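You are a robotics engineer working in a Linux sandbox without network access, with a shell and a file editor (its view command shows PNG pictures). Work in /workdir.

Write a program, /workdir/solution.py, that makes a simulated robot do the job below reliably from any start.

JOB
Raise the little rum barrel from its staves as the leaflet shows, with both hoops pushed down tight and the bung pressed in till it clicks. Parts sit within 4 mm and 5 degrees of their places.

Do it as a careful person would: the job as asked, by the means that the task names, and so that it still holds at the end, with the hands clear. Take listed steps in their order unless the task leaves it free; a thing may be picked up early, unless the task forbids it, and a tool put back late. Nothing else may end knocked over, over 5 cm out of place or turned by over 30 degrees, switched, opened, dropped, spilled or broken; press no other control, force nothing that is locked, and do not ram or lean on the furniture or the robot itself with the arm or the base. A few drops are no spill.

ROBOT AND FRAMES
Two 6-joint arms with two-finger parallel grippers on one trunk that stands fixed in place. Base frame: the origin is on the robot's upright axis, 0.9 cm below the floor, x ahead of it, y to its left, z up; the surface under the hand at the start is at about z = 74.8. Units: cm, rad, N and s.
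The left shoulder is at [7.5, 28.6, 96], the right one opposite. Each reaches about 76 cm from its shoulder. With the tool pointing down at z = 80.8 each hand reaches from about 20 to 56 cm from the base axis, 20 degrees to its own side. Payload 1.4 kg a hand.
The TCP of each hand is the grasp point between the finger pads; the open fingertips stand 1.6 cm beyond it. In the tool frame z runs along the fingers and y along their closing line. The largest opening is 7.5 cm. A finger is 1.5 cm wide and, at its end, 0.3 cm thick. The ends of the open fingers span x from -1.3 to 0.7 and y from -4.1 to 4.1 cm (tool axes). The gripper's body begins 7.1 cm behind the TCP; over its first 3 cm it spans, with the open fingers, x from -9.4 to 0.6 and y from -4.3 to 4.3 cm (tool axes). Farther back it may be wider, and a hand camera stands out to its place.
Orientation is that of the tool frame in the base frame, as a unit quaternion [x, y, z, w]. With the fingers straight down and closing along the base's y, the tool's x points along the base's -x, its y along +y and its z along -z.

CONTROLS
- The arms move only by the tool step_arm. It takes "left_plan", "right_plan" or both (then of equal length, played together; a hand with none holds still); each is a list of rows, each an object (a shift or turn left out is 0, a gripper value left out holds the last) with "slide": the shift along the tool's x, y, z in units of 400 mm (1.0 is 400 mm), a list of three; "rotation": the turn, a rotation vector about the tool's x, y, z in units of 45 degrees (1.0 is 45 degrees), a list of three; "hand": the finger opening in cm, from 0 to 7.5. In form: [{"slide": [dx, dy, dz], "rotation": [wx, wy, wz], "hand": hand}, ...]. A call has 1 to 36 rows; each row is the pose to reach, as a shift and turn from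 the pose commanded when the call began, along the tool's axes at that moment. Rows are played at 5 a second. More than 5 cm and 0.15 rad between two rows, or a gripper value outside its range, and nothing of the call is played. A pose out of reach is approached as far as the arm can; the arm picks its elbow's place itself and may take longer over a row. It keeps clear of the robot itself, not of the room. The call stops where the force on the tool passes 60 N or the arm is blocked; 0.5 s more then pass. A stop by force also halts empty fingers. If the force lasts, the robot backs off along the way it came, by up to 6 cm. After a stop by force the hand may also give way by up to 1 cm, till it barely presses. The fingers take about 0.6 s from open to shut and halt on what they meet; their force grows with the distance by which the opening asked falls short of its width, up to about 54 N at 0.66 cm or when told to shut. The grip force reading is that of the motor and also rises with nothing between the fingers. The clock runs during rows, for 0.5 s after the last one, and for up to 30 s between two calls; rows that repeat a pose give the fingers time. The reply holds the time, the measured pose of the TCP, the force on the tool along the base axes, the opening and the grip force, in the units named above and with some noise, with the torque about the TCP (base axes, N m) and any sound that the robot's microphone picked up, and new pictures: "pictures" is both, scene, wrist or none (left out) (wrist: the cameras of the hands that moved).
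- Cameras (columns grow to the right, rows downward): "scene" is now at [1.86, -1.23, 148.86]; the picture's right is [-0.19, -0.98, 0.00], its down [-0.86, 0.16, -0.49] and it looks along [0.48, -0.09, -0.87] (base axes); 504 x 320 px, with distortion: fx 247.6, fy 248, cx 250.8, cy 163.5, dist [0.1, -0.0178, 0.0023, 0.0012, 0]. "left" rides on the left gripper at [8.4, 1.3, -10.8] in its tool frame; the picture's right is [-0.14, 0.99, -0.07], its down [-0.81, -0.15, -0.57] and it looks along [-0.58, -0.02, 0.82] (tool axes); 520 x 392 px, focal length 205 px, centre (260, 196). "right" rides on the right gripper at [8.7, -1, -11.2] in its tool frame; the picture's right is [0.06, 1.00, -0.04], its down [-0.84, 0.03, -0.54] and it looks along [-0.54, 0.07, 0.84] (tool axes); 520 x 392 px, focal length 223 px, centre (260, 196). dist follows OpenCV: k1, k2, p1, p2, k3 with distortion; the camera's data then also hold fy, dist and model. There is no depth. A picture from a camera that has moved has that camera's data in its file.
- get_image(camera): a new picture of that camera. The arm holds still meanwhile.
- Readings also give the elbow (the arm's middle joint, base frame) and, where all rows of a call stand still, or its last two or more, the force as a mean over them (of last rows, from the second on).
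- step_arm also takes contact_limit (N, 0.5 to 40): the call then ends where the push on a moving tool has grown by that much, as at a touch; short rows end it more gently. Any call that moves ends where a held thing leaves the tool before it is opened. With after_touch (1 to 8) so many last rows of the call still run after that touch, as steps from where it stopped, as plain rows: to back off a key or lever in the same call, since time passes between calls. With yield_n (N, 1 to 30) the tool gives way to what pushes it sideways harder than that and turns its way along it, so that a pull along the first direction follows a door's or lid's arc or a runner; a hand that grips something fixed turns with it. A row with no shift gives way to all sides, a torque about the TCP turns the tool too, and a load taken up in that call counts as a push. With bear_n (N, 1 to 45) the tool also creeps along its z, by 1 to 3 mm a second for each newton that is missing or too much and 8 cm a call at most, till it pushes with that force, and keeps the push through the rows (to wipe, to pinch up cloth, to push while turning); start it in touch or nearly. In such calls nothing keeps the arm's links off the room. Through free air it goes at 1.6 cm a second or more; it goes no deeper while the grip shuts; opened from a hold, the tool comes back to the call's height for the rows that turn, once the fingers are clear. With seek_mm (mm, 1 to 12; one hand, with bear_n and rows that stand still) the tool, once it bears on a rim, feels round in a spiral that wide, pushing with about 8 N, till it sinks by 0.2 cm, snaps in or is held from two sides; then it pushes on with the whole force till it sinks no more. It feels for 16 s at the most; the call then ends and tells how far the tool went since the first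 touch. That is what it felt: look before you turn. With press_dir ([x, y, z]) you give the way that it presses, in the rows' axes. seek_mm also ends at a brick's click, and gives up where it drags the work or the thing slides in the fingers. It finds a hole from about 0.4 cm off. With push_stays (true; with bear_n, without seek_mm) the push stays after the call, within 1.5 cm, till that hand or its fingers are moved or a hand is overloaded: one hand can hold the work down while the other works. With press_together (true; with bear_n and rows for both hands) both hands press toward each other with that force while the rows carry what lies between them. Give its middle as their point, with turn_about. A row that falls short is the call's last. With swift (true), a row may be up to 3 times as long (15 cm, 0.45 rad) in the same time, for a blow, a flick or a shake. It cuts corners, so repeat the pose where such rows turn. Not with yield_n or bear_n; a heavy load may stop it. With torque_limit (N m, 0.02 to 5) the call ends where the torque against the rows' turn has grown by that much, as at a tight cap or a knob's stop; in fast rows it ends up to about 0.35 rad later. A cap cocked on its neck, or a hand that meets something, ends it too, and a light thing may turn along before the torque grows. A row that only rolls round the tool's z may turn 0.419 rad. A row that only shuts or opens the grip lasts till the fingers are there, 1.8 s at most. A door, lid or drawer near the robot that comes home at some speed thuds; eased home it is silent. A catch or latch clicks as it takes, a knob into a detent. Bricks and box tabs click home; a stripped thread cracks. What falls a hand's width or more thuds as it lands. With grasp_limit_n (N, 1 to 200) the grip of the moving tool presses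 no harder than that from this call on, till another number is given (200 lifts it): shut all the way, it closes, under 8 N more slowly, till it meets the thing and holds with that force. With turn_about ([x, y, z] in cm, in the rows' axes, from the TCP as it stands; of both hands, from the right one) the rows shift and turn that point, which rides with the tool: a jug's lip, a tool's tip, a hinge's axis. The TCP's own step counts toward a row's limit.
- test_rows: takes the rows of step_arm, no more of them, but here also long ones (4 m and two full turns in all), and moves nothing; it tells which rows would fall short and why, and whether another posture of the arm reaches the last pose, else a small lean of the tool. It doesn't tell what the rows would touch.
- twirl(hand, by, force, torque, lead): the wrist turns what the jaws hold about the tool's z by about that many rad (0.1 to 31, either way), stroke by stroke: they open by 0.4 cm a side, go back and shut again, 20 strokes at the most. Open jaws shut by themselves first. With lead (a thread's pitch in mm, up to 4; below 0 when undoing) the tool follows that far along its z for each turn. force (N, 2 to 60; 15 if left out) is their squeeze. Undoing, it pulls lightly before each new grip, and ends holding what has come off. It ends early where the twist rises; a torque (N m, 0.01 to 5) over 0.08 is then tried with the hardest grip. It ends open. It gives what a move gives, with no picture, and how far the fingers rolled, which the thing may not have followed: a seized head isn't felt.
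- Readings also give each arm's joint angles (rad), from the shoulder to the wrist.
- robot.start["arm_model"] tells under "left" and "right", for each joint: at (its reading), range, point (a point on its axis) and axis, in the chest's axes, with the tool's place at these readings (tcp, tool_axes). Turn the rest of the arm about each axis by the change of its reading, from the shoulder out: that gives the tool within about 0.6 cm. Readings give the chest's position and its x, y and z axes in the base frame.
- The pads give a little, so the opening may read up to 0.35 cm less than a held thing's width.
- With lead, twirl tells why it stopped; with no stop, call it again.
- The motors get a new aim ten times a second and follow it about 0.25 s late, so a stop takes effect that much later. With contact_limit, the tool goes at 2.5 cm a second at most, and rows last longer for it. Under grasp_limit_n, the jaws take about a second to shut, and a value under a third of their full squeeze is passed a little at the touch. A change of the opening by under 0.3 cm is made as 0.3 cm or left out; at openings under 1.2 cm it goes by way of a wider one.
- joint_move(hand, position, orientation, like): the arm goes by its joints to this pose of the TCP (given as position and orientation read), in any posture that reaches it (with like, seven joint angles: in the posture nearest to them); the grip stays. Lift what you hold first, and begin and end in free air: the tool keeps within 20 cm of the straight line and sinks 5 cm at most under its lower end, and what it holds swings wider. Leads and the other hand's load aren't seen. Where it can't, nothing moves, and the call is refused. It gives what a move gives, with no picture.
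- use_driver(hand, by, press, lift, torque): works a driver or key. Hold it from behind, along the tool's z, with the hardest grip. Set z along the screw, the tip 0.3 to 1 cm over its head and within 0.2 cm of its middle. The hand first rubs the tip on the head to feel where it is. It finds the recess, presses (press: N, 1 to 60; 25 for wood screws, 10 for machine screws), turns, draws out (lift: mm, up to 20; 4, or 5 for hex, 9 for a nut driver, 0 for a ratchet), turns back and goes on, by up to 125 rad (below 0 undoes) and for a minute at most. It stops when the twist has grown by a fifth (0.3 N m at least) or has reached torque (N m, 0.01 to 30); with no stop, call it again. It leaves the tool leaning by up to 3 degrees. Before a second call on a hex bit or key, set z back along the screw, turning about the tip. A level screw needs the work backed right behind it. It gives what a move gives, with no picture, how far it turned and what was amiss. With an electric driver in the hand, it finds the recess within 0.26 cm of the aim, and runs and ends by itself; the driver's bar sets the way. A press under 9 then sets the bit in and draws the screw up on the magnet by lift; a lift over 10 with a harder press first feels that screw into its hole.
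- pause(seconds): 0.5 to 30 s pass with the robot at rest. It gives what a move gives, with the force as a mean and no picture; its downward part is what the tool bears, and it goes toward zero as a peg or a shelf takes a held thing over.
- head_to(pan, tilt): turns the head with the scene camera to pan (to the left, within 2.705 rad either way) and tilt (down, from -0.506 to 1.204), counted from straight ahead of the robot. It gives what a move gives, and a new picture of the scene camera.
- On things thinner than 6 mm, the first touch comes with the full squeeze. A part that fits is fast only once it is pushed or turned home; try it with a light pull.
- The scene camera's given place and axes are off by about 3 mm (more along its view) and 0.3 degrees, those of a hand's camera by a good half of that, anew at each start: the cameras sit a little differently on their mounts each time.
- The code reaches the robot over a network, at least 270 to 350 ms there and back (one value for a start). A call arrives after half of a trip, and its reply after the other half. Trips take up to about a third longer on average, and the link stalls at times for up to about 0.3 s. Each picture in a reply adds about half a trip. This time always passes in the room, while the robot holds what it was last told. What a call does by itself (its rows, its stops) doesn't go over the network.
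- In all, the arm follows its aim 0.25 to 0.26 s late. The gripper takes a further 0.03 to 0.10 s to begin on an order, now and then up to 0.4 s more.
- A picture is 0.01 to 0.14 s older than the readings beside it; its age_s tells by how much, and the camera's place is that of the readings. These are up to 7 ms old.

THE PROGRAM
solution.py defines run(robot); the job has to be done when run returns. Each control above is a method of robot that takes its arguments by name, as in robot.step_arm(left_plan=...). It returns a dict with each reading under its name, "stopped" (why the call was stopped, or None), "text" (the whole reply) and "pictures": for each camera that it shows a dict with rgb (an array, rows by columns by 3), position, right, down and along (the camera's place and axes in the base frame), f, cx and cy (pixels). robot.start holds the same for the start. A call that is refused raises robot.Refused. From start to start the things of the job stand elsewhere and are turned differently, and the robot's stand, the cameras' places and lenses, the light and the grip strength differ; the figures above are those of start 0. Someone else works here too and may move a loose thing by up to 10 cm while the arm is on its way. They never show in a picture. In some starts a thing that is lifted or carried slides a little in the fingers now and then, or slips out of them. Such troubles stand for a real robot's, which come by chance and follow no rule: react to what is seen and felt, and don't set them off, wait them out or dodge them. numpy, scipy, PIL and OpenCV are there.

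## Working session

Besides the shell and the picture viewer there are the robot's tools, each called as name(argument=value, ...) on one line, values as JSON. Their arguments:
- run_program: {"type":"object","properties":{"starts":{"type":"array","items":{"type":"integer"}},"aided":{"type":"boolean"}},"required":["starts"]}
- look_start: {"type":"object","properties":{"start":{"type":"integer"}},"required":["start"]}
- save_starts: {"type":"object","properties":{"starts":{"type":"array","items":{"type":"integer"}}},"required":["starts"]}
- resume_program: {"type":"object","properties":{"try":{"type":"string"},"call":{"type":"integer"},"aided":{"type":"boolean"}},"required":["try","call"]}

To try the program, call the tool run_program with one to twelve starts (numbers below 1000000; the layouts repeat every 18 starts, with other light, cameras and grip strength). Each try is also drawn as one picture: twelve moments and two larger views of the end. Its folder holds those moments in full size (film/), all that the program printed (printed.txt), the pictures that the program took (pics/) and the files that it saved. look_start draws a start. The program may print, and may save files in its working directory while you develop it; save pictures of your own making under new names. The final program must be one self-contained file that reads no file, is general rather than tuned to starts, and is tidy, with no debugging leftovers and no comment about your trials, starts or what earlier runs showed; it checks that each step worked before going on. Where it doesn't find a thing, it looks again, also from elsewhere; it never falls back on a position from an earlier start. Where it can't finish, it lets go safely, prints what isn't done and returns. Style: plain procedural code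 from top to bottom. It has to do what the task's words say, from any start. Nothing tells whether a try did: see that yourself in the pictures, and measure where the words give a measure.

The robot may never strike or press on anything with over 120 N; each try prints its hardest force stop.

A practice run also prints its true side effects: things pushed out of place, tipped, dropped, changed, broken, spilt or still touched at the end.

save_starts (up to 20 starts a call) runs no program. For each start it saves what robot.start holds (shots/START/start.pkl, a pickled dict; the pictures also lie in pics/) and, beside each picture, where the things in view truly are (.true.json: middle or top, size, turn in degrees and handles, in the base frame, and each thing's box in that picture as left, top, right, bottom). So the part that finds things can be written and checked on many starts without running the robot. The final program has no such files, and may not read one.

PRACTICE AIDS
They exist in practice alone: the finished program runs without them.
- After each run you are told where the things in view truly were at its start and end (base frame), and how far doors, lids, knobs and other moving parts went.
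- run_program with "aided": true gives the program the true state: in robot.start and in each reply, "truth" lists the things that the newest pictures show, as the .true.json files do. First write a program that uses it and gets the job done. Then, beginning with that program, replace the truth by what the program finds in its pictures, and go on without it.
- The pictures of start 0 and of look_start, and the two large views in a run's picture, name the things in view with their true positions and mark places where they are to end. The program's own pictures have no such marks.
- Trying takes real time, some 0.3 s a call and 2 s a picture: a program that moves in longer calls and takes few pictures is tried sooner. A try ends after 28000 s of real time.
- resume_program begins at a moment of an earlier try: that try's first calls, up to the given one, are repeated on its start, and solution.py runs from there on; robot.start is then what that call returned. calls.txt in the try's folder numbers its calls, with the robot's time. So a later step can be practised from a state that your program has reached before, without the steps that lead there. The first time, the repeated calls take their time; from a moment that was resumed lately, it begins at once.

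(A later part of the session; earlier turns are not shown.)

```bash
cd /workdir && cat src/8_taking.py
```

```text
# ---------------------------------------------------------------- taking things and passing them on

STAND_OFF = 5.0
HEAD_DIP = 0.15       # the tilt at which the head goes in between the staves
PASSED_ON = STAVES + tuple(HOOPS)
PARTS = PASSED_ON + ("head", "bung")
SQUARE = np.array(rectangle(-1, 1, -1, 1, 0))
LEADING_POINTS = {kind: SQUARE * [0.5, 1.8, 0] + [-1.1, 0, -STAVE_END] if kind in STAVES else 0.6 * SHAPES[kind]["radius"] * SQUARE
                  for kind in SHAPES}


def grip_family(spots, frames, slants, depths, widths, costs=0.0):
    """Grips that meet a thing at these spots, close along the frames' y and come along their z, slanted about y."""
    spot, flip, slant, depth = grid(np.arange(len(spots)), [0, np.pi], slants, depths)
    T = (shift(*np.transpose(spots)) @ frames)[spot] @ spin(EZ, flip) @ spin(EY, -slant) @ shift(0.3 * depth, 0, depth - FINGERTIP)
    return {"T": T, "held": T, "slide": 0 * depth, "width": np.broadcast_to(widths, len(spots))[spot], "span": np.max(widths) + 0 * depth,
            "cost": np.broadcast_to(costs, len(spots))[spot] + 0.8 * (slant - 0.2) ** 2 + 0.4 / depth ** 2}


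def scoop_family(rims, tilts, width, span):
    """Grips that slide one finger under a raised rim, which tilts up as they shut. The rims' y points down, their z inward."""
    rim, flip, slant, tilt, drop = grid(np.arange(len(rims)), [0, np.pi], [-0.1, 0.25, 0.6], tilts, [0.45, 0.6, 0.8, 1.0])
    fingers = spin(EZ, flip) @ spin(EY, -slant) @ shift(0, 0, -FINGERTIP)
    return {"T": rims[rim] @ shift(0, drop, -0.3) @ spin(EX, -tilt) @ shift(0, -span / 2 - 0.4) @ fingers,
            "held": rims[rim] @ shift(0, -width / 2, np.minimum(drop / np.sin(tilt), 2.0)) @ fingers,
            "slide": np.minimum(0.6 + drop / np.tan(tilt), 2.3), "width": width + 0 * drop, "span": span + 0 * drop,
            "cost": 1 + 2 * (slant - 0.1) ** 2 + 2 * (np.sin(tilt) / drop) ** 2 + 0.3 / drop ** 2}


def stave_grips(size):
    """By the edges, or by the faces from a side or from an end."""
    def radii(z):
        return [np.interp(z, STAVE_SECTIONS[:, 0], column) for column in STAVE_SECTIONS.T[1:]]

    z, roll, way = grid([-5.0, -4.0, -3.0, -1.5, 0, 1.5, 4.0, 5.0], [-0.2, 0, 0.2], [1, -1])
    outside = radii(z)[1]
    families = [grip_family(size * np.c_[outside * np.cos(EIGHTH / 2) - STAVE_RADIUS, 0 * z, z],
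                            spin(EZ, roll) @ spin(EY, way * np.pi / 2), [-0.6, -0.3, 0, 0.25, 0.5, 0.75, 1.0], [0.42, 0.55, 0.7, 0.9, 1.4],
                            2 * size * outside * np.sin(EIGHTH / 2), 0.01 * (z + 2) ** 2 + 2.5 * abs(roll))]
    z, roll, way = grid([-5.2, -3.5, -1.8, 0, 1.4, 3.7], [-0.2, 0, 0.2], [1, -1])
    inside, outside = radii(z)
    families.append(grip_family(size * np.c_[(inside + outside) / 2 - STAVE_RADIUS, 0 * z, z],
                                spin(EY, -0.04 * z) @ spin(EZ, roll) @ spin(EX, way * np.pi / 2) @ spin(EZ, np.pi / 2),
                                [-0.4, -0.1, 0.2, 0.5, 0.8], [0.8, 1.4], size * (outside - inside), 0.01 * (z + 2) ** 2 + 3 * abs(roll)))
    for z, lean, way, depth in ((-6.3, 0.17, 0, 1.1), (6.27, -0.21, np.pi, 1.0)):
        inside, outside = radii(z)
        families.append(grip_family(size * np.array([[(inside + outside) / 2 - STAVE_RADIUS, 0, z]]),
                                    spin(EY, lean) @ spin(EX, way) @ spin(EZ, np.pi / 2), np.arange(-0.2, 0.9, 0.12), [depth],
                                    size * (outside - inside)))
        rim = shift(-0.5 * size, 0, np.sign(z) * size * STAVE_END) @ spin(EY, lean) @ spin(EX, way) @ spin(EZ, -np.pi / 2)
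        families.append(scoop_family(rim[None], [0.2, 0.35, 0.5], size * 1.4, 6.6))
    z, way = grid([-6.5, -5.5, -4.5, -3, 4, 5, 6], [1, -1])
    rims = shift(*size * np.array([radii(z)[1] * np.cos(EIGHTH / 2) - STAVE_RADIUS, way * radii(z)[1] * np.sin(EIGHTH / 2), z]))
    families.append(scoop_family(rims @ spin(EX, way * np.pi / 2) @ spin(EZ, -np.pi / 2), [0.4, 0.55, 0.7], size * 1.3, 5.2))
    z, way = grid([-2, 0, 2], [1, -1])
    rims = shift(*size * np.array([radii(z)[0] - STAVE_RADIUS, 2.35 * way, z]))
    families.append(scoop_family(rims @ spin(EX, way * np.pi / 2) @ spin(EZ, np.pi / 2), [0.35, 0.5], size * 1.3, 5.2))
    return joined(families)


def round_grips(size, kind):
    """The head by its collar, the bung by its cap, a hoop or the foot's band by its wall."""
    around = spin(EZ, np.arange(24) * np.pi / 12)
    if kind in ("head", "bung"):
        height, width = (1.7, 3.12) if kind == "head" else (2.2, 2.52)
        number, roll = grid(np.arange(24), [-0.2, 0, 0.2] if kind == "head" else [-0.9, -0.8, -0.7, -0.5, 0, 0.5, 0.7, 0.8, 0.9])
        return grip_family(size * height * around[number, :3, 2], around[number] @ spin(EX, np.pi + roll), [-0.55, -0.28, 0, 0.28, 0.55],
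                           [0.65], size * (width * np.cos(roll) + 1.3 * np.sin(abs(roll))), 6 * abs(roll))
    lower, upper, height = HOOPS.get(kind, (5.28, 6.29, BAND_HEIGHT))
    return grip_family(size * apply(around, [[0, upper - 0.08, height]])[:, 0],
                       around @ spin(EX, np.pi + np.arctan2(lower - upper, height)), [-0.55, -0.28, 0, 0.28, 0.5, 0.75],
                       [0.55 * min(height, 3) * size], 0.3)


def grips_for(w, kind):
    """Poses of the tool on a thing, with its width there and what speaks against each. The firm ones serve in mid-air."""
    kind = kind.replace("tap", "oak")
    if kind not in w["grips"]:
        grips = w["grips"][kind] = stave_grips(w["size"]) if kind in STAVES else round_grips(w["size"], kind)
        grips["firm"] = (grips["cost"] < grips["cost"].min() + 0.15) | by_upper_end(grips) & (grips["slide"] == 0)
    return w["grips"][kind]


def by_upper_end(grips):
    return (grips["held"][:, 2, 3] > 5.3) & (grips["held"][:, 2, 2] < -0.5) & (grips["width"] < 3)


def reach_costs(w, hand, least, poses, *more):
    """How awkward these tool poses are for this arm, each together with the further ones, and its postures in them."""
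    q, room = postures(w, hand, poses)
    for other in more:
        near, other_room = postures(w, hand, other)
        room = np.where(abs(near - q).max(-1) < 0.7, np.minimum(room, other_room), 0)
    return np.where(room > least, 0.08 / np.maximum(room, 0.03), np.inf), q


def with_air(scene, q, costs, least, count=400):
    """Adds to the lowest of these costs for a lack of air around the postures; the others are given up."""
    best = np.argsort(costs)[:count]
    best, result = best[np.isfinite(costs[best])], np.full(len(costs), np.inf)
    if len(best):
        air = clearance(scene, q[best])
        result[best] = np.where(air > least, costs[best] + 0.1 / (air - least + 0.15).clip(0.1), np.inf)
    return result


def taking_costs(w, hand, thing, grips, onward=0.0, without=(), gaps=(1.8, 0.8)):
    """For each grip: how awkward it is to take the thing so from where it lies and go on, and the opening for it."""
    poses, lowest = thing["T"] @ grips["T"], hull(w, thing)[:, 2].min()
    scene = scene_for(w, hand, None, without, alone=True) | {"floor": lowest if abs(lowest - w["table"]) < 0.7 else w["table"]}
    costs, q = reach_costs(w, hand, 0.02, poses, poses @ shift(0, 0, -STAND_OFF), shift(-1, 0, 3) @ poses,
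                           poses @ shift(0, 0, grips["slide"]))
    tips = apply(poses, FINGERTIP * EZ + SQUARE * [0.45, 0.5, 0] + SQUARE * EY * np.where(grips["slide"], grips["span"], grips["width"])[:, None, None] / 2)
    costs += grips["cost"] + onward + np.where(tips[..., 2].min(1) > scene["floor"], 0, np.inf)
    costs += sum(6 / (1 + (norm(apply(poses, 3 * SQUARE) - apply(T, 3 * SQUARE)).max(1) / 2.5) ** 2) for T in thing["missed"])
    best, openings = np.full(len(costs), np.inf), np.zeros(len(costs))
    for span in np.unique(grips["span"]):
        for gap, extra in zip(gaps, (np.where(grips["slide"], np.inf, 0), 0.7)):
            scene["opening"] = min(span + gap, 7.5)
            tried = with_air(scene, q, np.where(grips["span"] == span, costs + extra, np.inf), 0.08, 500)
            for back in (1.5, STAND_OFF):
                tried = with_air(scene, joints_for(hand, poses @ shift(0, 0, -back)), tried, 0.15, 100)
            openings, best = np.where(tried < best, scene["opening"], openings), np.minimum(tried, best)
    return best, openings


def upright(thing, places):
    return thing["kind"] in STAVES and places[..., 2, 2].min() > 0.9


def hovering(thing, places):
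    """Where a thing is held before it is set down at these places."""
    if upright(thing, places):
        return places @ shift(1.5, 0, 4.5)
    return shift(0, 0, 3.5) @ places @ spin(EY, HEAD_DIP * (thing["kind"] == "head"))


def placing_costs(w, hand, thing, grips, places, least_room, least_air):
    """For each grip and each of these poses of the thing: how awkward it is to set it down there from above."""
    costs = np.full((len(grips["held"]), len(places)), np.inf)
    usable = by_upper_end(grips) if upright(thing, places) else grips["cost"] < grips["cost"].min() + (1.2 if thing["kind"] in PASSED_ON else 9)
    for family in (usable & (grips["width"] > 4), usable & (grips["width"] <= 4)):
        if family.any():
            poses, above = ((T @ grips["held"][family, None]).reshape(-1, 4, 4) for T in (places, hovering(thing, places)))
            reach, q = reach_costs(w, hand, least_room, poses, above, poses @ shift(0, 0, -3.5))
            scene = scene_for(w, hand, grips["width"][family].max() + 0.6, [thing], alone=True) | {"load": np.zeros((0, 3))}
            reach = reach.reshape(-1, len(places)) + grips["cost"][family, None]
            reach[reach.argsort().argsort() > 400 / family.sum()] = np.inf
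            costs[family] = with_air(scene, q, reach.ravel(), least_air, 3000).reshape(reach.shape)
    return costs


def steer(w, hand, thing, place, eyes, within, tries=4, slack=0.6):
    """Brings the tool, or what it holds, to a pose in the thing's frame, as seen by these hands. Trims the aim for the arm's sag."""
    arm = w["arms"][hand]
    for _ in range(tries):
        aim = thing["T"] @ place @ (inverse(arm["grip"]) if arm["held"] else pose())
        glide(w, hand, shift(*arm["trim"]) @ aim)
        short = (aim - tool(w, hand))[:3, 3]
        arm["trim"] = np.clip(arm["trim"] + 0.6 * max(norm(short) - 0.15, 0) * unit(short), -0.3, [0.3, 0.3, 0.8])
        check_hold(w, hand)
        look(w, *eyes)
        now = arm["held"]["T"] if arm["held"] else tool(w, hand)
        marks = w["size"] * LEADING_POINTS[arm["held"]["kind"]] if arm["held"] else FINGERTIP * np.array([EZ])
        miss = norm(apply(now, marks) - apply(thing["T"] @ place, marks)).max()
        say("  steer", hand, "miss", miss, apply(inverse(thing["T"] @ place) @ now, marks).mean(0) - marks.mean(0), np.degrees(difference(inverse(thing["T"] @ place) @ now, pose())[:3]), arm["trim"])  # DEV
        if miss < within:
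            break
    if miss > within + slack:
        raise RuntimeError("the %s hand stayed %.1f cm off its aim" % (hand, miss))


def confirm(w, thing, least=0.45):
    """Gives up the belief about a thing that the last look didn't bear out."""
    if thing["shown"] > 25 and thing["support"] < least:
        if not holder(w, thing):
            lose(thing)
        raise RuntimeError("the %s is not where it was thought to be" % thing["kind"])


def close_on(w, hand, thing, grips, number):
    """Shuts the fingers on a thing, and checks its width between them."""
    arm = w["arms"][hand]
    before = arm["opening"]
    if not attempt(w, set_fingers, hand, 0):
        set_fingers(w, hand, 0)
    if not max(grips["width"][number] - 0.55, 0.08) < arm["opening"] < grips["width"][number] + 0.4:
        set_fingers(w, hand, before)
        glide(w, hand, tool(w, hand) @ shift(0, 0, -STAND_OFF))
        raise RuntimeError("the %s hand missed its grip on the %s" % (hand, thing["kind"]))
    giver = holder(w, thing)
    if giver:
        w["arms"][giver]["held"] = None
    arm.update(held=thing, width=grips["width"][number])
    if grips["slide"][number]:
        put(w, thing, tool(w, hand) @ inverse(grips["held"][number]), [0.15] * 3 + [0.6] * 3)
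    else:
        off_centre = (inverse(tool(w, hand)) @ thing["T"] @ grips["T"][number])[1, 3]
        put(w, thing, shift(*-off_centre * tool(w, hand)[:3, 1]) @ thing["T"], [0.06] * 3 + [0.3] * 3)


def approach(w, hand, thing, grip, opening):
    """Brings the tool to a pose on a thing that lies on the table."""
    park(w, OTHER[hand])
    travel(w, hand, joints_for(hand, thing["T"] @ grip @ shift(0, 0, -STAND_OFF)), opening)
    forget(w, thing["terms"], [0.03] * 3 + [0.2] * 3, 1.0)
    look(w, hand, reaches=(12, 7, 4, 2))
    confirm(w, thing)
    steer(w, hand, thing, grip @ shift(0, 0, -2), [hand], 0.3, 2)
    confirm(w, thing)
    steer(w, hand, thing, grip, [hand], 0.15, 2)


def take(w, hand, thing, grips, number, opening):
    """Takes a thing from where it lies, and lifts it clear."""
    thing["missed"].append(thing["T"] @ grips["T"][number])
    approach(w, hand, thing, grips["T"][number], opening)
    if grips["slide"][number]:
        start = thing["T"] @ grips["T"][number]
        glide(w, hand, shift(*grips["slide"][number] * unit(start[:3, 2] * [1, 1, 0])) @ start, step=0.4)
    close_on(w, hand, thing, grips, number)
    lift(w, hand, 6)
    thing["missed"].clear()
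    inspect(w, thing, hand)
    if thing["support"] - chance_fit(thing) < 0.62:
        watch(w, OTHER[hand], thing["T"][:3, 3], joints(w, hand)[None])
        inspect(w, thing, *HANDS)


def chance_fit(thing):
    """How much support a wrong pose may gain by chance, with so few of a thing's edge points in view."""
    return 1.25 / np.sqrt(thing["shown"] + 1)


def relocate(w, thing, guesses, *eyes):
    """Finds a thing that may have jumped to near any of these poses, the likeliest first.
    The less of a held thing is in view, the better any pose but the first has to fit."""
    views, found = [picture(w, hand) for hand in eyes], []
    others = [other for other in known(w, thing, the(w, "leaflet")) if any(in_sight(view, other, 42) for view in views)]
    for T in guesses:
        guess = {"kind": thing["kind"], "T": T}
        share = settle(w, views, guess, others, (14, 8, 4, 2), ANY_WAY / 2)
        found.append((share - bool(found and holder(w, thing)) * chance_fit(guess), guess["T"]))
        share, T = max(found, key=lambda pair: pair[0])
        if share > 0.85 - 0.004 * len(found):
            break
    say("  inspect", len(found), found[0][0], share, difference(T, thing["T"]))  # DEV
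    put(w, thing, T if share > 0.5 else thing["T"], [0.04] * 3 + [0.3] * 3)
    fit_world(w, views, (6, 4, 2), PLAY / 4, 42)
    dev_look(w, views)  # DEV
    return views


def slipped(w, thing):
    """Poses that a held thing may have got to by sliding or turning in the fingers."""
    fingers = tool(w, holder(w, thing))
    slips = w["dice"].normal(0, [0.12, 0.2, 0.06, 0.5, 0.1, 0.5], (80, 6)) * np.interp(np.arange(80), [0, 15, 35, 80], [0, 1.5, 1.5, 3.5])[:, None]
< truncated lines 260-298 >
...ot in grips:
        poses = meeting_poses(w, 5000)
        left, right = (np.float32([postures(w, hand, poses @ T)[1] > 0.15 for T in firm]) for hand in HANDS)
        grips["chances"] = {"left": right @ left.T, "right": left @ right.T}
    like = cdist(apply(held, marks).reshape(-1, 9), apply(firm, marks).reshape(-1, 9)).argmin(1)
    costs = np.array([crowding(held, T) for T in firm]) + grips["cost"][grips["firm"], None] + 0.7
    return {hand: costs + 5 / (grips["chances"][hand][:, like] + 0.5) for hand in HANDS}


def onward_costs(w, thing, grips, places):
    """For each hand and grip: how awkward it is to get the thing to one of the places, from hand to hand if need be."""
    placing = onward = {hand: placing_costs(w, hand, thing, grips, places, 0.14, 0.0).min(1) for hand in HANDS}
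    if thing["kind"] in PASSED_ON:
        passing = grips["passing"] = grips.get("passing") or passing_costs(w, grips, grips["held"])
        for _ in range(3):
            onward = {hand: np.minimum(placing[hand], (passing[hand] + onward[OTHER[hand]][grips["firm"], None]).min(0)) for hand in HANDS}
    say("placing", [placing[hand].min() for hand in HANDS])  # DEV
    return onward


def plan_meeting(w, giver, grips, onward, variety):
    """The giver's posture for passing on what it holds, and the grip in which the other hand takes it."""
    arm, taker = w["arms"][giver], OTHER[giver]
    own, back, poses = inverse(arm["grip"]), shift(0, 0, -STAND_OFF), meeting_poses(w, 40000)
    costs = np.where(grips["firm"], onward, np.inf)
    costs[grips["firm"]] += passing_costs(w, grips, own[None])[giver][:, 0]
    chosen = np.argsort(costs + w["dice"].uniform(0, variety, len(costs)))[:15]
    giving, _ = reach_costs(w, giver, 0.1, poses @ own, poses @ own @ back)
    giving += 0.03 * (poses[:, 2, 3] - w["table"]) + 0.1 * (12 - inside_table(w, poses[:, :3, 3])).clip(0)
    giving += 0.1 * (18 - norm(poses[:, :2, 3] - site_of(w))).clip(0)
    poses, giving = poses[np.isfinite(giving)], giving[np.isfinite(giving)]
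    tools = poses @ grips["T"][chosen, None]
    total = reach_costs(w, taker, 0.1, tools, tools @ back)[0] + giving + costs[chosen, None]
    scenes = scene_for(w, giver, alone=True), scene_for(w, taker, 7.5, alone=True)
    total[total.argsort().argsort() > 80] = np.inf
    for k, n in zip(*np.unravel_index(np.argsort(total, None)[:np.isfinite(total).sum()], total.shape)):
        giver_q = joints_for(giver, poses[n] @ own @ shift(0, 0, np.linspace(0, -STAND_OFF, 3)))
        taker_q = joints_for(taker, tools[k, n] @ shift(0, 0, np.linspace(0, -STAND_OFF, 3)))
        (a, radii), (b, _) = arm_balls(giver, giver_q, arm["width"] + 2), arm_balls(taker, taker_q, grips["width"][chosen[k]] + 2)
        gaps = norm(a[:, None, :, None] - b[None, :, None]) - radii - radii[:, None]
        if (gaps.min() > 1.0 and min(gaps[..., -10:].min(), gaps[..., -10:, :].min()) > 3
                and min(clearance(scene, q).min() for scene, q in zip(scenes, (giver_q, taker_q))) > 2.5):
            return giver_q[0], chosen[k]
    return None


def pass_on(w, giver, posture, grips, number):
    """Passes what one hand holds to the other."""
    taker, thing, grip = OTHER[giver], w["arms"][giver]["held"], grips["T"][number]
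    park(w, taker)
    travel(w, giver, posture)
    for _ in range(2):
        ready = thing["T"] @ grip @ shift(0, 0, -STAND_OFF)
        travel(w, taker, joints_for(taker, ready), min(grips["width"][number] + 2.2, 7.5))
        inspect(w, thing, *HANDS)
        confirm(w, thing, 0.58)
        if norm(apply(inverse(ready) @ thing["T"] @ grip, -STAND_OFF * EZ)) < 1.2:
            break
    steer(w, taker, thing, grip @ shift(0, 0, -3), HANDS, 0.4, 2)
    steer(w, taker, thing, grip, HANDS, 0.15, 3)
    close_on(w, taker, thing, grips, number)
    set_fingers(w, giver, w["arms"][giver]["width"] + 2)
    glide(w, giver, tool(w, giver) @ shift(0, 0, -STAND_OFF))
    check_hold(w, taker)
    inspect(w, thing, *HANDS)
    confirm(w, thing)


def present_grip(w, hand):
    arm = w["arms"][hand]
    return {"held": inverse(arm["grip"])[None], "width": np.array([arm["width"]]), "cost": np.zeros(1)}


def burden(w, thing):
    """The things that lie on this one."""
    own = skin(w, thing)
    plan, found = cKDTree(own[:, :2]), []
    for other in known(w, thing, the(w, "leaflet")):
        points = skin(w, other)
        gap, below = plan.query(points[:, :2], distance_upper_bound=0.25)
        rise = points[gap < 1, 2] - own[below[gap < 1], 2]
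        if len(rise) > 10 and rise.mean() > 0.5 and not other["kind"].endswith("block"):
            found.append(other)
    return found


def pick_up(w, things, grips, onward):
    """Takes the handiest of these like things, those near the foot first. Tells whether any could be taken."""
    options = []
    for thing in things:
        for hand in HANDS if not burden(w, thing) and len(thing["missed"]) < 2 else ():
            costs, openings = taking_costs(w, hand, thing, grips, onward[hand])
            costs += 0.2 * min(norm(thing["T"][:2, 3] - site_of(w) - [5, 0]), 25)
            options.append((costs.min(), hand, thing, grips, costs.argmin(), openings[costs.argmin()]))
    cost, *choice = min(options, key=lambda option: option[0], default=[np.inf])
    if np.isfinite(cost):
        say("take", choice[1]["kind"], choice[1]["T"][:3, 3], choice[0], "costs", np.array([o[0] for o in options]).round(1), "grip", grips["T"][choice[3]][:3, 3], grips["T"][choice[3]][:3, 2], choice[4])  # DEV
        take(w, *choice)
    return np.isfinite(cost)


def fetch(w, things, places):
    """Gets the handiest of these like things into a hand that can set it at one of the places. Gives hand and place."""
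    lay_aside(w, things)
    kind = things[0]["kind"]
    grips = grips_for(w, kind)
    onward = onward_costs(w, things[0], grips, places)
    if not any(holder(w, thing) for thing in things) and not pick_up(w, things, grips, onward):
        for thing in things:
            del thing["missed"][:-1]
        badly_turned = [thing for thing in things if not thing["missed"] and at_hand(w, thing)]
        if badly_turned and places[0, 2, 3] > w["table"] + 9:
            set_down(w, badly_turned[0], free_places(w, badly_turned[0], site_of(w)))
        else:
            any(free_up(w, thing, site_of(w)) for thing in things)
        raise RuntimeError("no hand could take the %s as it lay" % kind)
    thing = next(thing for thing in things if holder(w, thing))
    for _ in range(6):
        if thing["kind"] != kind:
            raise RuntimeError("the stave in hand is no %s" % kind)
        hand = holder(w, thing)
        snap(w, "held")  # DEV
        costs = placing_costs(w, hand, thing, present_grip(w, hand), places, 0.05, -0.35)[0]
        if np.isfinite(costs.min()):
            return hand, costs.argmin()
        meetings = (plan_meeting(w, hand, grips, onward[OTHER[hand]], variety) for variety in (0.5, 0.5, 3, 6, 6))
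        meeting = kind in PASSED_ON and next(filter(None, meetings), None)
        if not meeting:
            break
        say("pass", hand, meeting[0], grips["T"][meeting[1]][:3, 3], grips["T"][meeting[1]][:3, 2])  # DEV
        pass_on(w, hand, meeting[0], grips, meeting[1])
    raise RuntimeError("no hand can bring the %s to its place" % kind)


def let_go(w, hand, gap=0.6):
    arm = w["arms"][hand]
    if arm["push"].any():
        ease_off(w, hand)
    thing, arm["held"] = arm["held"], None
    set_fingers(w, hand, max(arm["width"], arm["opening"]) + gap)
    put(w, thing, thing["T"], [0.04] * 3 + [0.3] * 3)
    glide(w, hand, tool(w, hand) @ shift(0, 0, -3.5))


# ---------------------------------------------------------------- making room on the table

def plan_of(w, things):
    """The things' outlines as seen from above."""
    return cKDTree(np.concatenate([hull(w, thing)[::2, :2] for thing in things] + [np.zeros((1, 2))]))


def free_places(w, thing, site, turn=None):
    """Poses in which a thing can lie, or touch if turned so, on the bare table, clear of the others and of the barrel's site."""
    x, y, yaw, side = w["dice"].uniform([24, -48, 0, 0], [56, 48, 2 * np.pi, 1], (3000, 4)).T
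    places = shift(x, y) @ spin(EZ, yaw)
    if turn is not None:
        places = places @ pose(turn)
    elif thing["kind"] in STAVES:
        places = places @ spin(EY, np.where((side > 0.5) | (thing["kind"] == "tap stave"), -np.pi / 2, np.pi / 2))
    points = apply(places, carrying(w, {}, thing, pose())["load"])
    places[:, 2, 3] += w["table"] - (w["size"] * SHAPES[thing["kind"]]["quads"] @ places[:, 2, :3].T).min((0, 1))
    air = np.minimum(plan_of(w, known(w, thing)).query(points[..., :2], distance_upper_bound=9)[0], inside_table(w, points) - 2)
    air = np.minimum(air, norm(points[..., :2] - site) - 11).min(1)
    return places[np.argsort(0.02 * norm(places[:, :2, 3] - [35, 0]) - air.clip(max=3.5))[:min((air > 0.8).sum(), 50)]]


def set_down(w, thing, places):
    """Takes a thing to one of these poses on the table."""
    if not len(places):
        raise RuntimeError("no room on the table for the %s" % thing["kind"])
    hand, number = fetch(w, [thing], places)
    say("set down", thing["kind"], places[number][:3, 3])  # DEV
    park(w, OTHER[hand])
    travel(w, hand, joints_for(hand, hovering(thing, places[number]) @ inverse(w["arms"][hand]["grip"])))
    look(w, hand)
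    for height in (1.2, -0.1):
        steer(w, hand, {"T": shift(0, 0, height)}, places[number], [hand], 0.4, 2, 1.5)
    let_go(w, hand, 1.2)
    look(w, hand, reaches=(12, 7, 4, 2))
    park(w, hand)
    confirm(w, thing)


def ease_of_taking(w, thing, without=()):
    return min(taking_costs(w, hand, thing, grips_for(w, thing["kind"]), 0, without)[0].min() for hand in HANDS)


def at_hand(w, thing):
    return not burden(w, thing) and np.isfinite(ease_of_taking(w, thing))


def shoves(w, thing):
    """Ways to push or drag a thing along the table: a frame at its outline or top with x along the way, the stroke, and its pose then."""
    is_stave, axis = thing["kind"] in STAVES, thing["T"][:3, 2]
    for number in range(0, 8, 1 + is_stave):
        frame = shift(*thing["T"][:2, 3], w["table"]) @ spin(EZ, np.arctan2(axis[1], axis[0]) + number * EIGHTH)
        points = apply(inverse(frame), hull(w, thing))
        for aside, stroke in [(0, 4), (0, 8)] + [(-5.5, 4.5), (5.5, 4.5)] * (is_stave and number % 4 == 2):
            across = points[abs(points[:, 1] - aside) < 1.2, 0]
            move = spin(EZ, -np.arctan(stroke / aside)) if aside else shift(stroke)
            if len(across):
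                yield (frame @ shift(across.max() - 0.5 if thing["kind"] in HOOPS else across.min(), aside), stroke,
                       frame @ move @ inverse(frame) @ thing["T"])
        if is_stave and abs(thing["T"][2, 0]) > 0.9:
            yield frame @ shift(1, 0, points[norm(points[:, :2]) < 1.5, 2].max()), 8, shift(*8 * frame[:3, 0]) @ thing["T"]


def plan_shove(w, thing):
    """The push with shut fingers that makes a thing easiest to take: its cost, the hand, its first and last pose,
    the thing's pose then, and whether the fingers are on top."""
    back, yaw, pitch = grid([0.7, 1.2, 1.8], [-0.5, 0, 0.5], [-0.5, 0, 0.3, 0.55, 0.75, 0.9])
    hooks = grip_family(np.outer(-back, EX), spin(EZ, yaw) @ spin(EY, pitch) @ END_FOR_END @ spin(EZ, np.pi / 2),
                        [-0.3, 0, 0.3, 0.6], [1.0], 0.0, abs(yaw) + 2 * pitch ** 2)
    tips = apply(hooks["T"], FINGERTIP * EZ + SQUARE * [0.6, 0.25, 0])
    hooks["T"][:, :3, 3] += np.c_[-np.repeat(back, len(tips) // len(back)), 0 * tips[:, 0, 0], 0.3 + np.ptp(tips[..., 2], axis=1) / 2] - tips.mean(1)
    lying = [other for other in loose(w, *PARTS) if other is not thing and not upright(other, other["T"])]
    firm, light = (cKDTree(np.concatenate([hull(w, other) for other in group] + [np.zeros((1, 3))])) for group in (known(w, thing, *lying), lying))
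    best, points = (np.inf,), w["size"] * SHAPES[thing["kind"]]["edge"][::3]
    for frame, stroke, result in shoves(w, thing):
        swept = apply(tool_line(thing["T"], result, 1.5)[1:], points)
        cost = sum(weight * np.isfinite(tree.query(swept, distance_upper_bound=0.4)[0]).any(1).mean() for weight, tree in ((12, firm), (4, light)))
        if inside_table(w, result[:3, 3]) < 6 or cost > 8:
            continue
        far = min(norm(result[:2, 3] - arm_root(hand)[:2]) for hand in HANDS)
        cost += min(ease_of_taking(w, thing | {"T": result}, [thing]), 8) + 0.2 * abs(far - 40)
        cost += (frame[2, 3] > w["table"] + 0.5) + w["dice"].uniform(0, 1)
        tools = hooks | {"T": inverse(thing["T"]) @ frame @ hooks["T"]}
        ends = frame @ shift(stroke + 0.5) @ hooks["T"]
        for hand in HANDS if cost < best[0] else ():
            reach, q = reach_costs(w, hand, 0.02, ends, shift(0, 0, 3) @ ends)
            costs = taking_costs(w, hand, thing, tools, cost + with_air(scene_for(w, hand, 0, [thing], True), q, reach, 0.1), gaps=[0])[0]
            if costs.min() < best[0]:
                best = (costs.min(), hand, tools["T"][costs.argmin()], inverse(thing["T"]) @ ends[costs.argmin()], result,
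                        frame[2, 3] > w["table"] + 0.5)
    return best


def shove(w, thing):
    """Pushes a thing to where it can be taken. Tells whether there was a way to."""
    cost, *plan = plan_shove(w, thing)
    if plan:
        hand, first, last, result, on_top = plan
        say("shove", thing["kind"], thing["T"][:3, 3], "to", result[:3, 3], hand, cost, on_top)  # DEV
        approach(w, hand, thing, first, 0)
        if on_top:
            glide(w, hand, shift(0, 0, -0.7) @ thing["T"] @ first, push=-4 * EZ)
        glide(w, hand, shift(0, 0, -0.7 * on_top) @ thing["T"] @ last, step=0.4, push=-4 * on_top * EZ)
        thing["T"] = result
        lift(w, hand, 5)
        park(w, hand)
        lose(thing)
        look_around(w)
    return bool(plan)


def neighbours(w, thing):
    """The loose parts close to a thing, the nearest first."""
    plan = plan_of(w, [thing])
    gaps = [(plan.query(hull(w, other)[::3, :2])[0].min() - 0.3 * (hull(w, other)[:, 2].max() - w["table"]), other)
            for other in loose(w, *PARTS) if other is not thing]
    return [other for gap, other in sorted(gaps, key=lambda pair: pair[0]) if gap < 3]


def free_up(w, thing, site, depth=2):
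    """Does one thing toward getting at a part: lays aside what is in its way, or pushes it. Tells whether it could."""
    above, near = burden(w, thing), neighbours(w, thing)
    crowded = above or np.isfinite(ease_of_taking(w, thing, near))
    if not crowded and shove(w, thing):
        return True
    for other in above or near:
        if at_hand(w, other):
            set_down(w, other, free_places(w, other, site))
            return True
    return bool(crowded and shove(w, thing)) or depth > 0 and any(free_up(w, other, site, depth - 1) for other in near)
```

```bash
cd /workdir && sed -n 255,302p src/8_taking.py; cat src/7_moving.py
```

```text
def slipped(w, thing):
    """Poses that a held thing may have got to by sliding or turning in the fingers."""
    fingers = tool(w, holder(w, thing))
    slips = w["dice"].normal(0, [0.12, 0.2, 0.06, 0.5, 0.1, 0.5], (80, 6)) * np.interp(np.arange(80), [0, 15, 35, 80], [0, 1.5, 1.5, 3.5])[:, None]
    return [fingers @ nudged(pose(), slip) @ inverse(fingers) @ thing["T"] for slip in slips]


def inspect(w, thing, *eyes):
    """Finds how a held thing sits in the hand."""
    study_staves(w, relocate(w, thing, slipped(w, thing), *eyes), [thing])


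def lift(w, hand, height):
    """Raises the tool, and draws it in where the arm is too short for that."""
    start = tool(w, hand)
    inward = unit((arm_root(hand) - start[:3, 3]) * [1, 1, 0])
    poses = shift(*np.transpose(height * (EZ + np.arange(0, 1, 0.1)[:, None] * inward))) @ start
    glide(w, hand, poses[np.minimum(postures(w, hand, poses)[1], 0.02).argmax()])
    check_hold(w, hand)


def park(w, hand):
    if norm(joints(w, hand) - PARKED) > 0.3:
        travel(w, hand, PARKED)


def crowding(many, one):
    """For each of many grips on a thing: how much that gripper and one in the other grip are in each other's way."""
    balls = np.r_[PALM_BALLS, [(0, 0, 0.6, 1), (-0.8, 0, -1.4, 1.7), (-2, 0, -4.4, 2.8)]]
    gaps = (cdist(apply(many, balls[:, :3]).reshape(-1, 3), apply(one, balls[:, :3])) - balls[:, 3]).min(1)
    gaps = (gaps.reshape(len(many), -1) - balls[:, 3]).min(1)
    return np.where(gaps > 1, 2 / gaps.clip(1, 4), np.inf)


def meeting_poses(w, count):
    return pose(Rotation.random(count, random_state=w["dice"]).as_matrix(),
                w["dice"].uniform([26, -20, w["table"] + 10], [48, 20, w["table"] + 34], (count, 3)))


def passing_costs(w, grips, held):
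    """For each giving hand, each firm grip of the other, and each of these tool poses of its own: how awkward that is."""
    firm, marks = grips["T"][grips["firm"]], [[0, 0, 0], [-4, 0, -16], [9, 0, -12]]
    if "chances" not in grips:
        poses = meeting_poses(w, 5000)
        left, right = (np.float32([postures(w, hand, poses @ T)[1] > 0.15 for T in firm]) for hand in HANDS)
        grips["chances"] = {"left": right @ left.T, "right": left @ right.T}
    like = cdist(apply(held, marks).reshape(-1, 9), apply(firm, marks).reshape(-1, 9)).argmin(1)


# ---------------------------------------------------------------- keeping clear of things

AIR = np.array([1.7, 1.6, 2.8, 1.8, 1.6])      # gaps kept on the way from place to place; the last is from the table's edge
PARKED = np.array([-0.45, -0.1, 1.6, 1.2, 1.57, 0])
JOINT_WEIGHT = np.array([1.5, 1.5, 1.2, 0.8, 0.7, 0.5])
BALL_MARGIN = np.r_[np.tile(np.interp(FINGER_BALLS[:, 2], [-7, -1], [0.4, 0]), 2), [0.4] * len(PALM_BALLS), [1.0] * 10]


def hull(w, thing):
    """Points on a thing's skin and edges, with a berth around the tap."""
    shape = SHAPES[thing["kind"]]
    berth = (0.5 * (shape["paint"] == BRASS)[:, None] * shape["normal"])[shape["skin face"]]
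    return apply(thing["T"], w["size"] * np.r_[shape["skin"] + berth, shape["edge"][shape["crease"]]])


def scene_for(w, hand, opening=None, without=(), alone=False):
    """What this arm has to keep clear of, and what it carries."""
    arm, other = w["arms"][hand], w["arms"][OTHER[hand]]
    points = [hull(w, thing)[::4 if thing["kind"] == "leaflet" else 1]
              for thing in known(w, arm["held"], other["held"] if alone else None, *without)]
    points = np.concatenate(points + [np.zeros((1, 3))])
    scene = {"hand": hand, "opening": arm["opening"] if opening is None else opening, "load": np.zeros((0, 3)),
             "points": cKDTree(points, balanced_tree=False), "floor": w["table"],
             "other": None if alone else arm_balls(OTHER[hand], joints(w, OTHER[hand]), other["opening"])}
    return carrying(w, scene, arm["held"], arm["grip"]) if arm["held"] else scene


def carrying(w, scene, thing, in_hand):
    points = SHAPES[thing["kind"]]["edge"]
    return scene | {"load": apply(in_hand, w["size"] * points[np.linspace(0, len(points) - 1, 90).astype(int)])}


def gaps_around(scene, q):
    """For each posture: how far the arm is from the things and from all else, then the same for its load, up to 3 cm."""
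    centres, radii = arm_balls(scene["hand"], q, scene["opening"])
    load = apply(tool_pose(scene["hand"], q), scene["load"])
    centres, radii = np.concatenate([centres, load], 1), np.r_[radii + BALL_MARGIN, np.zeros(load.shape[1])]
    x, y, z = np.moveaxis(centres, -1, 0)
    plate = np.hypot(np.maximum(x - 14.5, 0), np.maximum(abs(z - 85) - 5, 0))
    mast = np.hypot(np.maximum(x - 11, 0), np.maximum(abs(y) - 12, 0))
    things, rest = np.zeros(x.shape), np.minimum(np.minimum(plate, mast), z - scene["floor"])
    for group, reach in ((radii < 1, 4), (radii >= 1, 9)):
        things[:, group] = scene["points"].query(centres[:, group], eps=0.03, distance_upper_bound=reach)[0]
    if scene["other"]:
        apart = cdist(centres.reshape(-1, 3), scene["other"][0]) - scene["other"][1]
        rest = np.minimum(rest, apart.min(1).reshape(x.shape))
    return np.concatenate([part.min(-1, initial=3.0) for part in np.split(np.array([things, rest]) - radii, [len(BALL_MARGIN)], -1)]).T


def clearance(scene, q):
    return gaps_around(scene, np.reshape(q, (-1, 6))).min(1)


def joint_line(start, goal, step):
    return np.linspace(start, goal, int(norm((goal - start) * JOINT_WEIGHT) / step) + 2)


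def tool_line(start, goal, step):
    change = difference(goal, start)
    shares = np.linspace(0, 1, int(max(norm(change[3:]), 15 * norm(change[:3])) / step) + 2)[1:]
    return np.array([nudged(start, share * change) for share in shares])


def plan_route(w, scene, start, goal):
    """Postures that lead from start to goal through free air, with any load kept over the table."""
    def air(q):
        inside = inside_table(w, apply(tool_pose(scene["hand"], q), scene["load"]).mean(1)) - 1 if len(scene["load"]) else np.full(len(q), 3.0)
        return np.c_[gaps_around(scene, q), inside]

    def passable(q):
        away = [end.min() + care * (end - end.min()) + 4 * norm((q - at) * JOINT_WEIGHT)[:, None] for end, at in zip(ends, (start, goal))]
        return (air(q) >= np.minimum(np.minimum(*away), 0.4 + care * (AIR - 0.4))).all(1)

    ends, trees = air(np.array([start, goal])) - 0.15, ([[start]], [[goal]])       # each entry of a tree is a route from that end
    for round_number in range(70):
        care = np.interp(round_number, [12, 60], [1, 0])
        tips = [np.array([route[-1] for route in tree]) for tree in trees]
        apart = cdist(tips[0] * JOINT_WEIGHT, tips[1] * JOINT_WEIGHT)
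        for _ in range(min(round_number * 3 + 1, 6)):
            a, b = np.unravel_index(np.argmin(apart + w["dice"].uniform(0, 9, (len(apart), 1)) + w["dice"].uniform(0, 9, len(apart.T))), apart.shape)
            if passable(joint_line(tips[0][a], tips[1][b], 0.04)).all():
                route, short = trees[0][a] + trees[1][b][::-1], [0]
                while short[-1] < len(route) - 1:
                    short.append(next(k for k in range(len(route) - 1, 0, -1)
                                      if k == short[-1] + 1 or passable(joint_line(route[short[-1]], route[k], 0.04)).all()))
                return [route[k] for k in short]
        for tree, tip in zip(trees, tips):
            aims = w["dice"].choice(tip, 30) + w["dice"].normal([0, -0.5, 0, 0, 0, 0], 1 / JOINT_WEIGHT, (30, 6)) * w["dice"].uniform(0.05, 0.7, (30, 1))
            aims = aims.clip(JOINT_LOW + 0.15, JOINT_HIGH - 0.15)
            nearest = cdist(aims * JOINT_WEIGHT, tip * JOINT_WEIGHT).argmin(1)
            step = (aims - tip[nearest]) / np.maximum(norm((aims - tip[nearest]) * JOINT_WEIGHT) / 0.4, 1)[:, None]
            lines = tip[nearest] + np.linspace(0.1, 1, 10)[:, None, None] * step
            free = passable(lines.reshape(-1, 6)).reshape(10, -1).cumprod(0).sum(0)
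            tree.extend([tree[nearest[k]] + [lines[free[k] - 2, k]] for k in np.flatnonzero(free > 1)])
    raise RuntimeError("no free way for the %s arm" % scene["hand"])


def postures(w, hand, poses):
    """True joint angles for these tool poses, and how far the motors then are from their stops."""
    q = joints_for(hand, poses)
    made_up = q - joints_for(hand, shift(*-root_shift(w, hand)) @ poses)
    read = q - w["arms"][hand]["errors"][:6] - made_up / np.maximum(abs(made_up).max(-1, keepdims=True) / MOST_MADE_UP, 1)
    return q, np.minimum(joint_room(read), joint_room(q + [0, 0, 0.1, 0, 0, 0]))


# ---------------------------------------------------------------- moving and looking

def play_rows(w, hand, commands, opening=None, **manner):
    arm = w["arms"][hand]
    rows = [{"slide": (step[:3, 3] / 40).tolist(), "rotation": (Rotation.from_matrix(step[:3, :3]).as_rotvec() / EIGHTH).tolist()}
            for step in inverse(arm["command"]) @ commands]
    if opening is not None:
        rows[0]["hand"] = float(np.clip(opening, 0, 7.5))
    reply = w["robot"].step_arm(**{hand + "_plan": rows}, **manner)
    note_readings(w, reply)
    DEV['cmd'] = commands[-1]; dev_reply(w, hand, reply)  # DEV
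    short = "out of reach" in reply["text"]
    arm.update(command=commands[-1], adrift=arm["adrift"] or short)
    if reply["stopped"] or short and not (arm["push"].any() or set_command(w, hand, commands[-1])):
        arm.update(command=read_pose(reply, hand), adrift=True, push=0 * EZ)
        set_command(w, hand, arm["command"])
        check_hold(w, hand)
        raise RuntimeError("the %s arm was stopped: %s" % (hand, reply["stopped"] or "out of reach"))


def strain(w, hand, q, push):
    """How far the soft joints' commands have to lead them, to bear what the hand holds and to push so with the fingertips."""
    arm, T = w["arms"][hand], tool_pose(hand, q)
    torque = push @ jacobian(hand, q, apply(T, FINGERTIP * EZ))[3:]
    if arm["held"]:
        torque += WEIGHTS[arm["held"]["kind"]] * jacobian(hand, q, (T @ arm["grip"])[:3, 3])[5]
    return torque / STIFFNESS


def follow(w, hand, path, opening=None, push=0 * EZ):
    """Goes through these true postures, leading each joint by what friction, load and push hold back."""
    arm = w["arms"][hand]
    at, way, lead, commands = arm["read"], arm["way"], np.zeros(6), [arm["command"]]
    errors = joint_errors(w, hand, at)
    for q, arm["push"] in zip(path, np.linspace(arm["push"] * push.any(), push, len(path) + 1)[1:]):
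        errors = joint_errors(w, hand, q - joint_errors(w, hand, q - errors, way), way)
        way, lead = np.clip(way + (q - errors - at) / 0.003, -1, 1), np.clip(lead + 2.5 * (q - errors - at), -LAG, LAG)
        at = q - errors
        motors = np.clip(at + lead + strain(w, hand, q, arm["push"]), JOINT_LOW - 0.02, JOINT_HIGH + 0.02)
        commands.extend(tool_line(commands[-1], tool_pose(hand, motors), 2.1))
    arm["aim"] = at  # DEV
    for first in range(1, len(commands), 36):
        play_rows(w, hand, commands[first:first + 36], opening)


def glide(w, hand, *poses, step=0.7, push=0 * EZ):
    """Moves the tool along straight lines through these poses."""
    line = np.concatenate([tool_line(a, b, step) for a, b in zip((tool(w, hand),) + poses, poses)])
    path, room = postures(w, hand, np.repeat(line, 1 + push.any() * 4 // len(line), 0))
    if room.min() < -0.05:
        raise RuntimeError("out of the %s arm's reach" % hand)
    follow(w, hand, path, push=push)


def bear(w, hand, push, *poses):
    """Pushes with this force while the tool passes over these poses, at whatever height it has got to."""
    sunk = tool(w, hand)[2, 3] - poses[0][2, 3]
    glide(w, hand, *shift(0, 0, sunk) @ poses, step=0.3, push=push)


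def push_down(w, hand, T, force):
    """Pushes down at this pose. What would take too long a lead of the joints, the robot's own pressing adds."""
    arm, q = w["arms"][hand], joints(w, hand)
    give = strain(w, hand, q, -EZ) - strain(w, hand, q, 0 * EZ)
    led = min(force, 0.24 / abs(give).max(), 13 / norm(jacobian(hand, q, T[:3, 3])[3:] @ give))
    if not arm["adrift"] or not arm["push"].any():
        bear(w, hand, -led * EZ, T)
    if force > led + 2 or arm["adrift"]:
        arm["adrift"] = True
        play_rows(w, hand, [arm["command"]] * 12, bear_n=min(float(force), 45.0), push_stays=True, press_dir=(-arm["command"][2, :3]).tolist())


def ease_off(w, hand):
    """Ends a push, with the tool staying where it is."""
    w["arms"][hand]["push"] = 0 * EZ
    if not set_command(w, hand, tool_pose(hand, w["arms"][hand]["read"])):
        glide(w, hand, tool(w, hand))


def travel(w, hand, goal, opening=None):
    """Takes the arm to a posture through free air."""
    arm = w["arms"][hand]
    scene = scene_for(w, hand, max(opening or 0, arm["opening"]))
    route = plan_route(w, scene, joints(w, hand), goal)
    path = np.concatenate([joint_line(a, b, 0.075) for a, b in zip(route, route[1:])])
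    arm["trim"] = np.zeros(3)
    follow(w, hand, path, opening)
    if abs(arm["read"] - joints_for(hand, arm["command"])).max() > 0.12:
        ease_off(w, hand)
        raise RuntimeError("the %s arm was held up on its way" % hand)
    set_command(w, hand, arm["command"])
    check_hold(w, hand)


def set_command(w, hand, T):
    """Gives the arm an absolute aim, from which later rows are counted."""
    try:
        reply = w["robot"].joint_move(hand=hand, position=T[:3, 3].tolist(),
                                      orientation=Rotation.from_matrix(T[:3, :3]).as_quat().tolist())
    except w["robot"].Refused as refusal:
        print("refused", refusal)  # DEV
        return False
    note_readings(w, reply)
    w["arms"][hand].update(command=read_pose(reply, hand) if reply["stopped"] else T, adrift=bool(reply["stopped"]))
    return not reply["stopped"]


def set_fingers(w, hand, opening):
    play_rows(w, hand, [w["arms"][hand]["command"]] * 2, opening)


def check_hold(w, hand):
    arm = w["arms"][hand]
    if arm["held"] and arm["opening"] < min(arm["width"] / 4, 0.3):
        thing, arm["held"] = arm["held"], None
        lose(thing)
        raise RuntimeError("the %s slipped out of the %s hand" % (thing["kind"], hand))


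def picture(w, hand):
    reply = w["robot"].get_image(camera=hand)
    note_readings(w, reply)
    return new_view(w, hand, reply["pictures"][hand]) | {"call": DEV["n"]}  # DEV
    return new_view(w, hand, reply["pictures"][hand])


def look(w, *hands, reaches=(8, 4, 2)):
    """Takes pictures with these hands and corrects all beliefs by them."""
    views = [picture(w, hand) for hand in hands]
    for thing in known(w):
        forget(w, thing["terms"], np.repeat([0.015, 0.12] if holder(w, thing) else [0.002, 0.02], 3), 1.0)
    fit_world(w, views, reaches, PLAY / 4, 42)
    dev_look(w, views)  # DEV
    return views


def viewpoints(w, hand, point, distances, slopes):
    """Postures in which this hand's camera has the point in the free part of its picture, and the cameras' poses."""
    bearing, slope, distance, roll, aside = grid(np.arange(0, 6.2, 0.35), slopes, distances, np.arange(0, 6.2, 0.4), [-0.35, 0, 0.35])
    cameras = (shift(*point) @ spin(EZ, bearing) @ spin(EY, np.pi / 2 + slope) @ shift(0, 0, -distance) @ spin(EZ, roll)
               @ spin(EY, aside) @ spin(EX, -0.33))
    q, room = postures(w, hand, cameras @ inverse(mount(w, hand)))
    return q[room > 0.08], cameras[room > 0.08]


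def first_clear(w, scene, q, cost, air):
    """The cheapest of these postures that has so much air around it."""
    order = np.argsort(cost)[:1500]
    for first in range(0, len(order), 50):
        clear = clearance(scene, q[order[first:first + 50]]) >= air
        if clear.any():
            return q[order[first + clear.argmax()]]
    return None


def watch(w, hand, point, working, facing=0 * EX):
    """Takes this hand to where its camera sees the point while the other arm is in the working postures."""
    centres, radii = arm_balls(OTHER[hand], working, 4)
    centres, radii = centres[:, radii > 1].reshape(-1, 3), np.tile(radii[radii > 1], len(working))
    q, cameras = viewpoints(w, hand, point, (20, 24, 29, 35), (0.35, 0.6, 0.85))
    sight = cameras[:, :3, 3] - point
    hidden = sum((cdist(point + share * sight, centres) < radii + 1).any(1) for share in (0.3, 0.45, 0.6, 0.8))
    alike = abs(unit(sight) @ unit((tool_pose(OTHER[hand], working[-1]) @ mount(w, OTHER[hand]))[:3, 3] - point))
    cost = norm(sight) / 12 + 2 * hidden + alike - 0.8 * unit(sight) @ facing + 0.15 * norm((q - joints(w, hand)) * JOINT_WEIGHT)
    scene = scene_for(w, hand)
    scene["other"] = (np.r_[scene["other"][0], centres, [point]], np.r_[scene["other"][1], radii + 2, 7])
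    best = first_clear(w, scene, q, cost, 2.5)
    travel(w, hand, PARKED if best is None else best)
```

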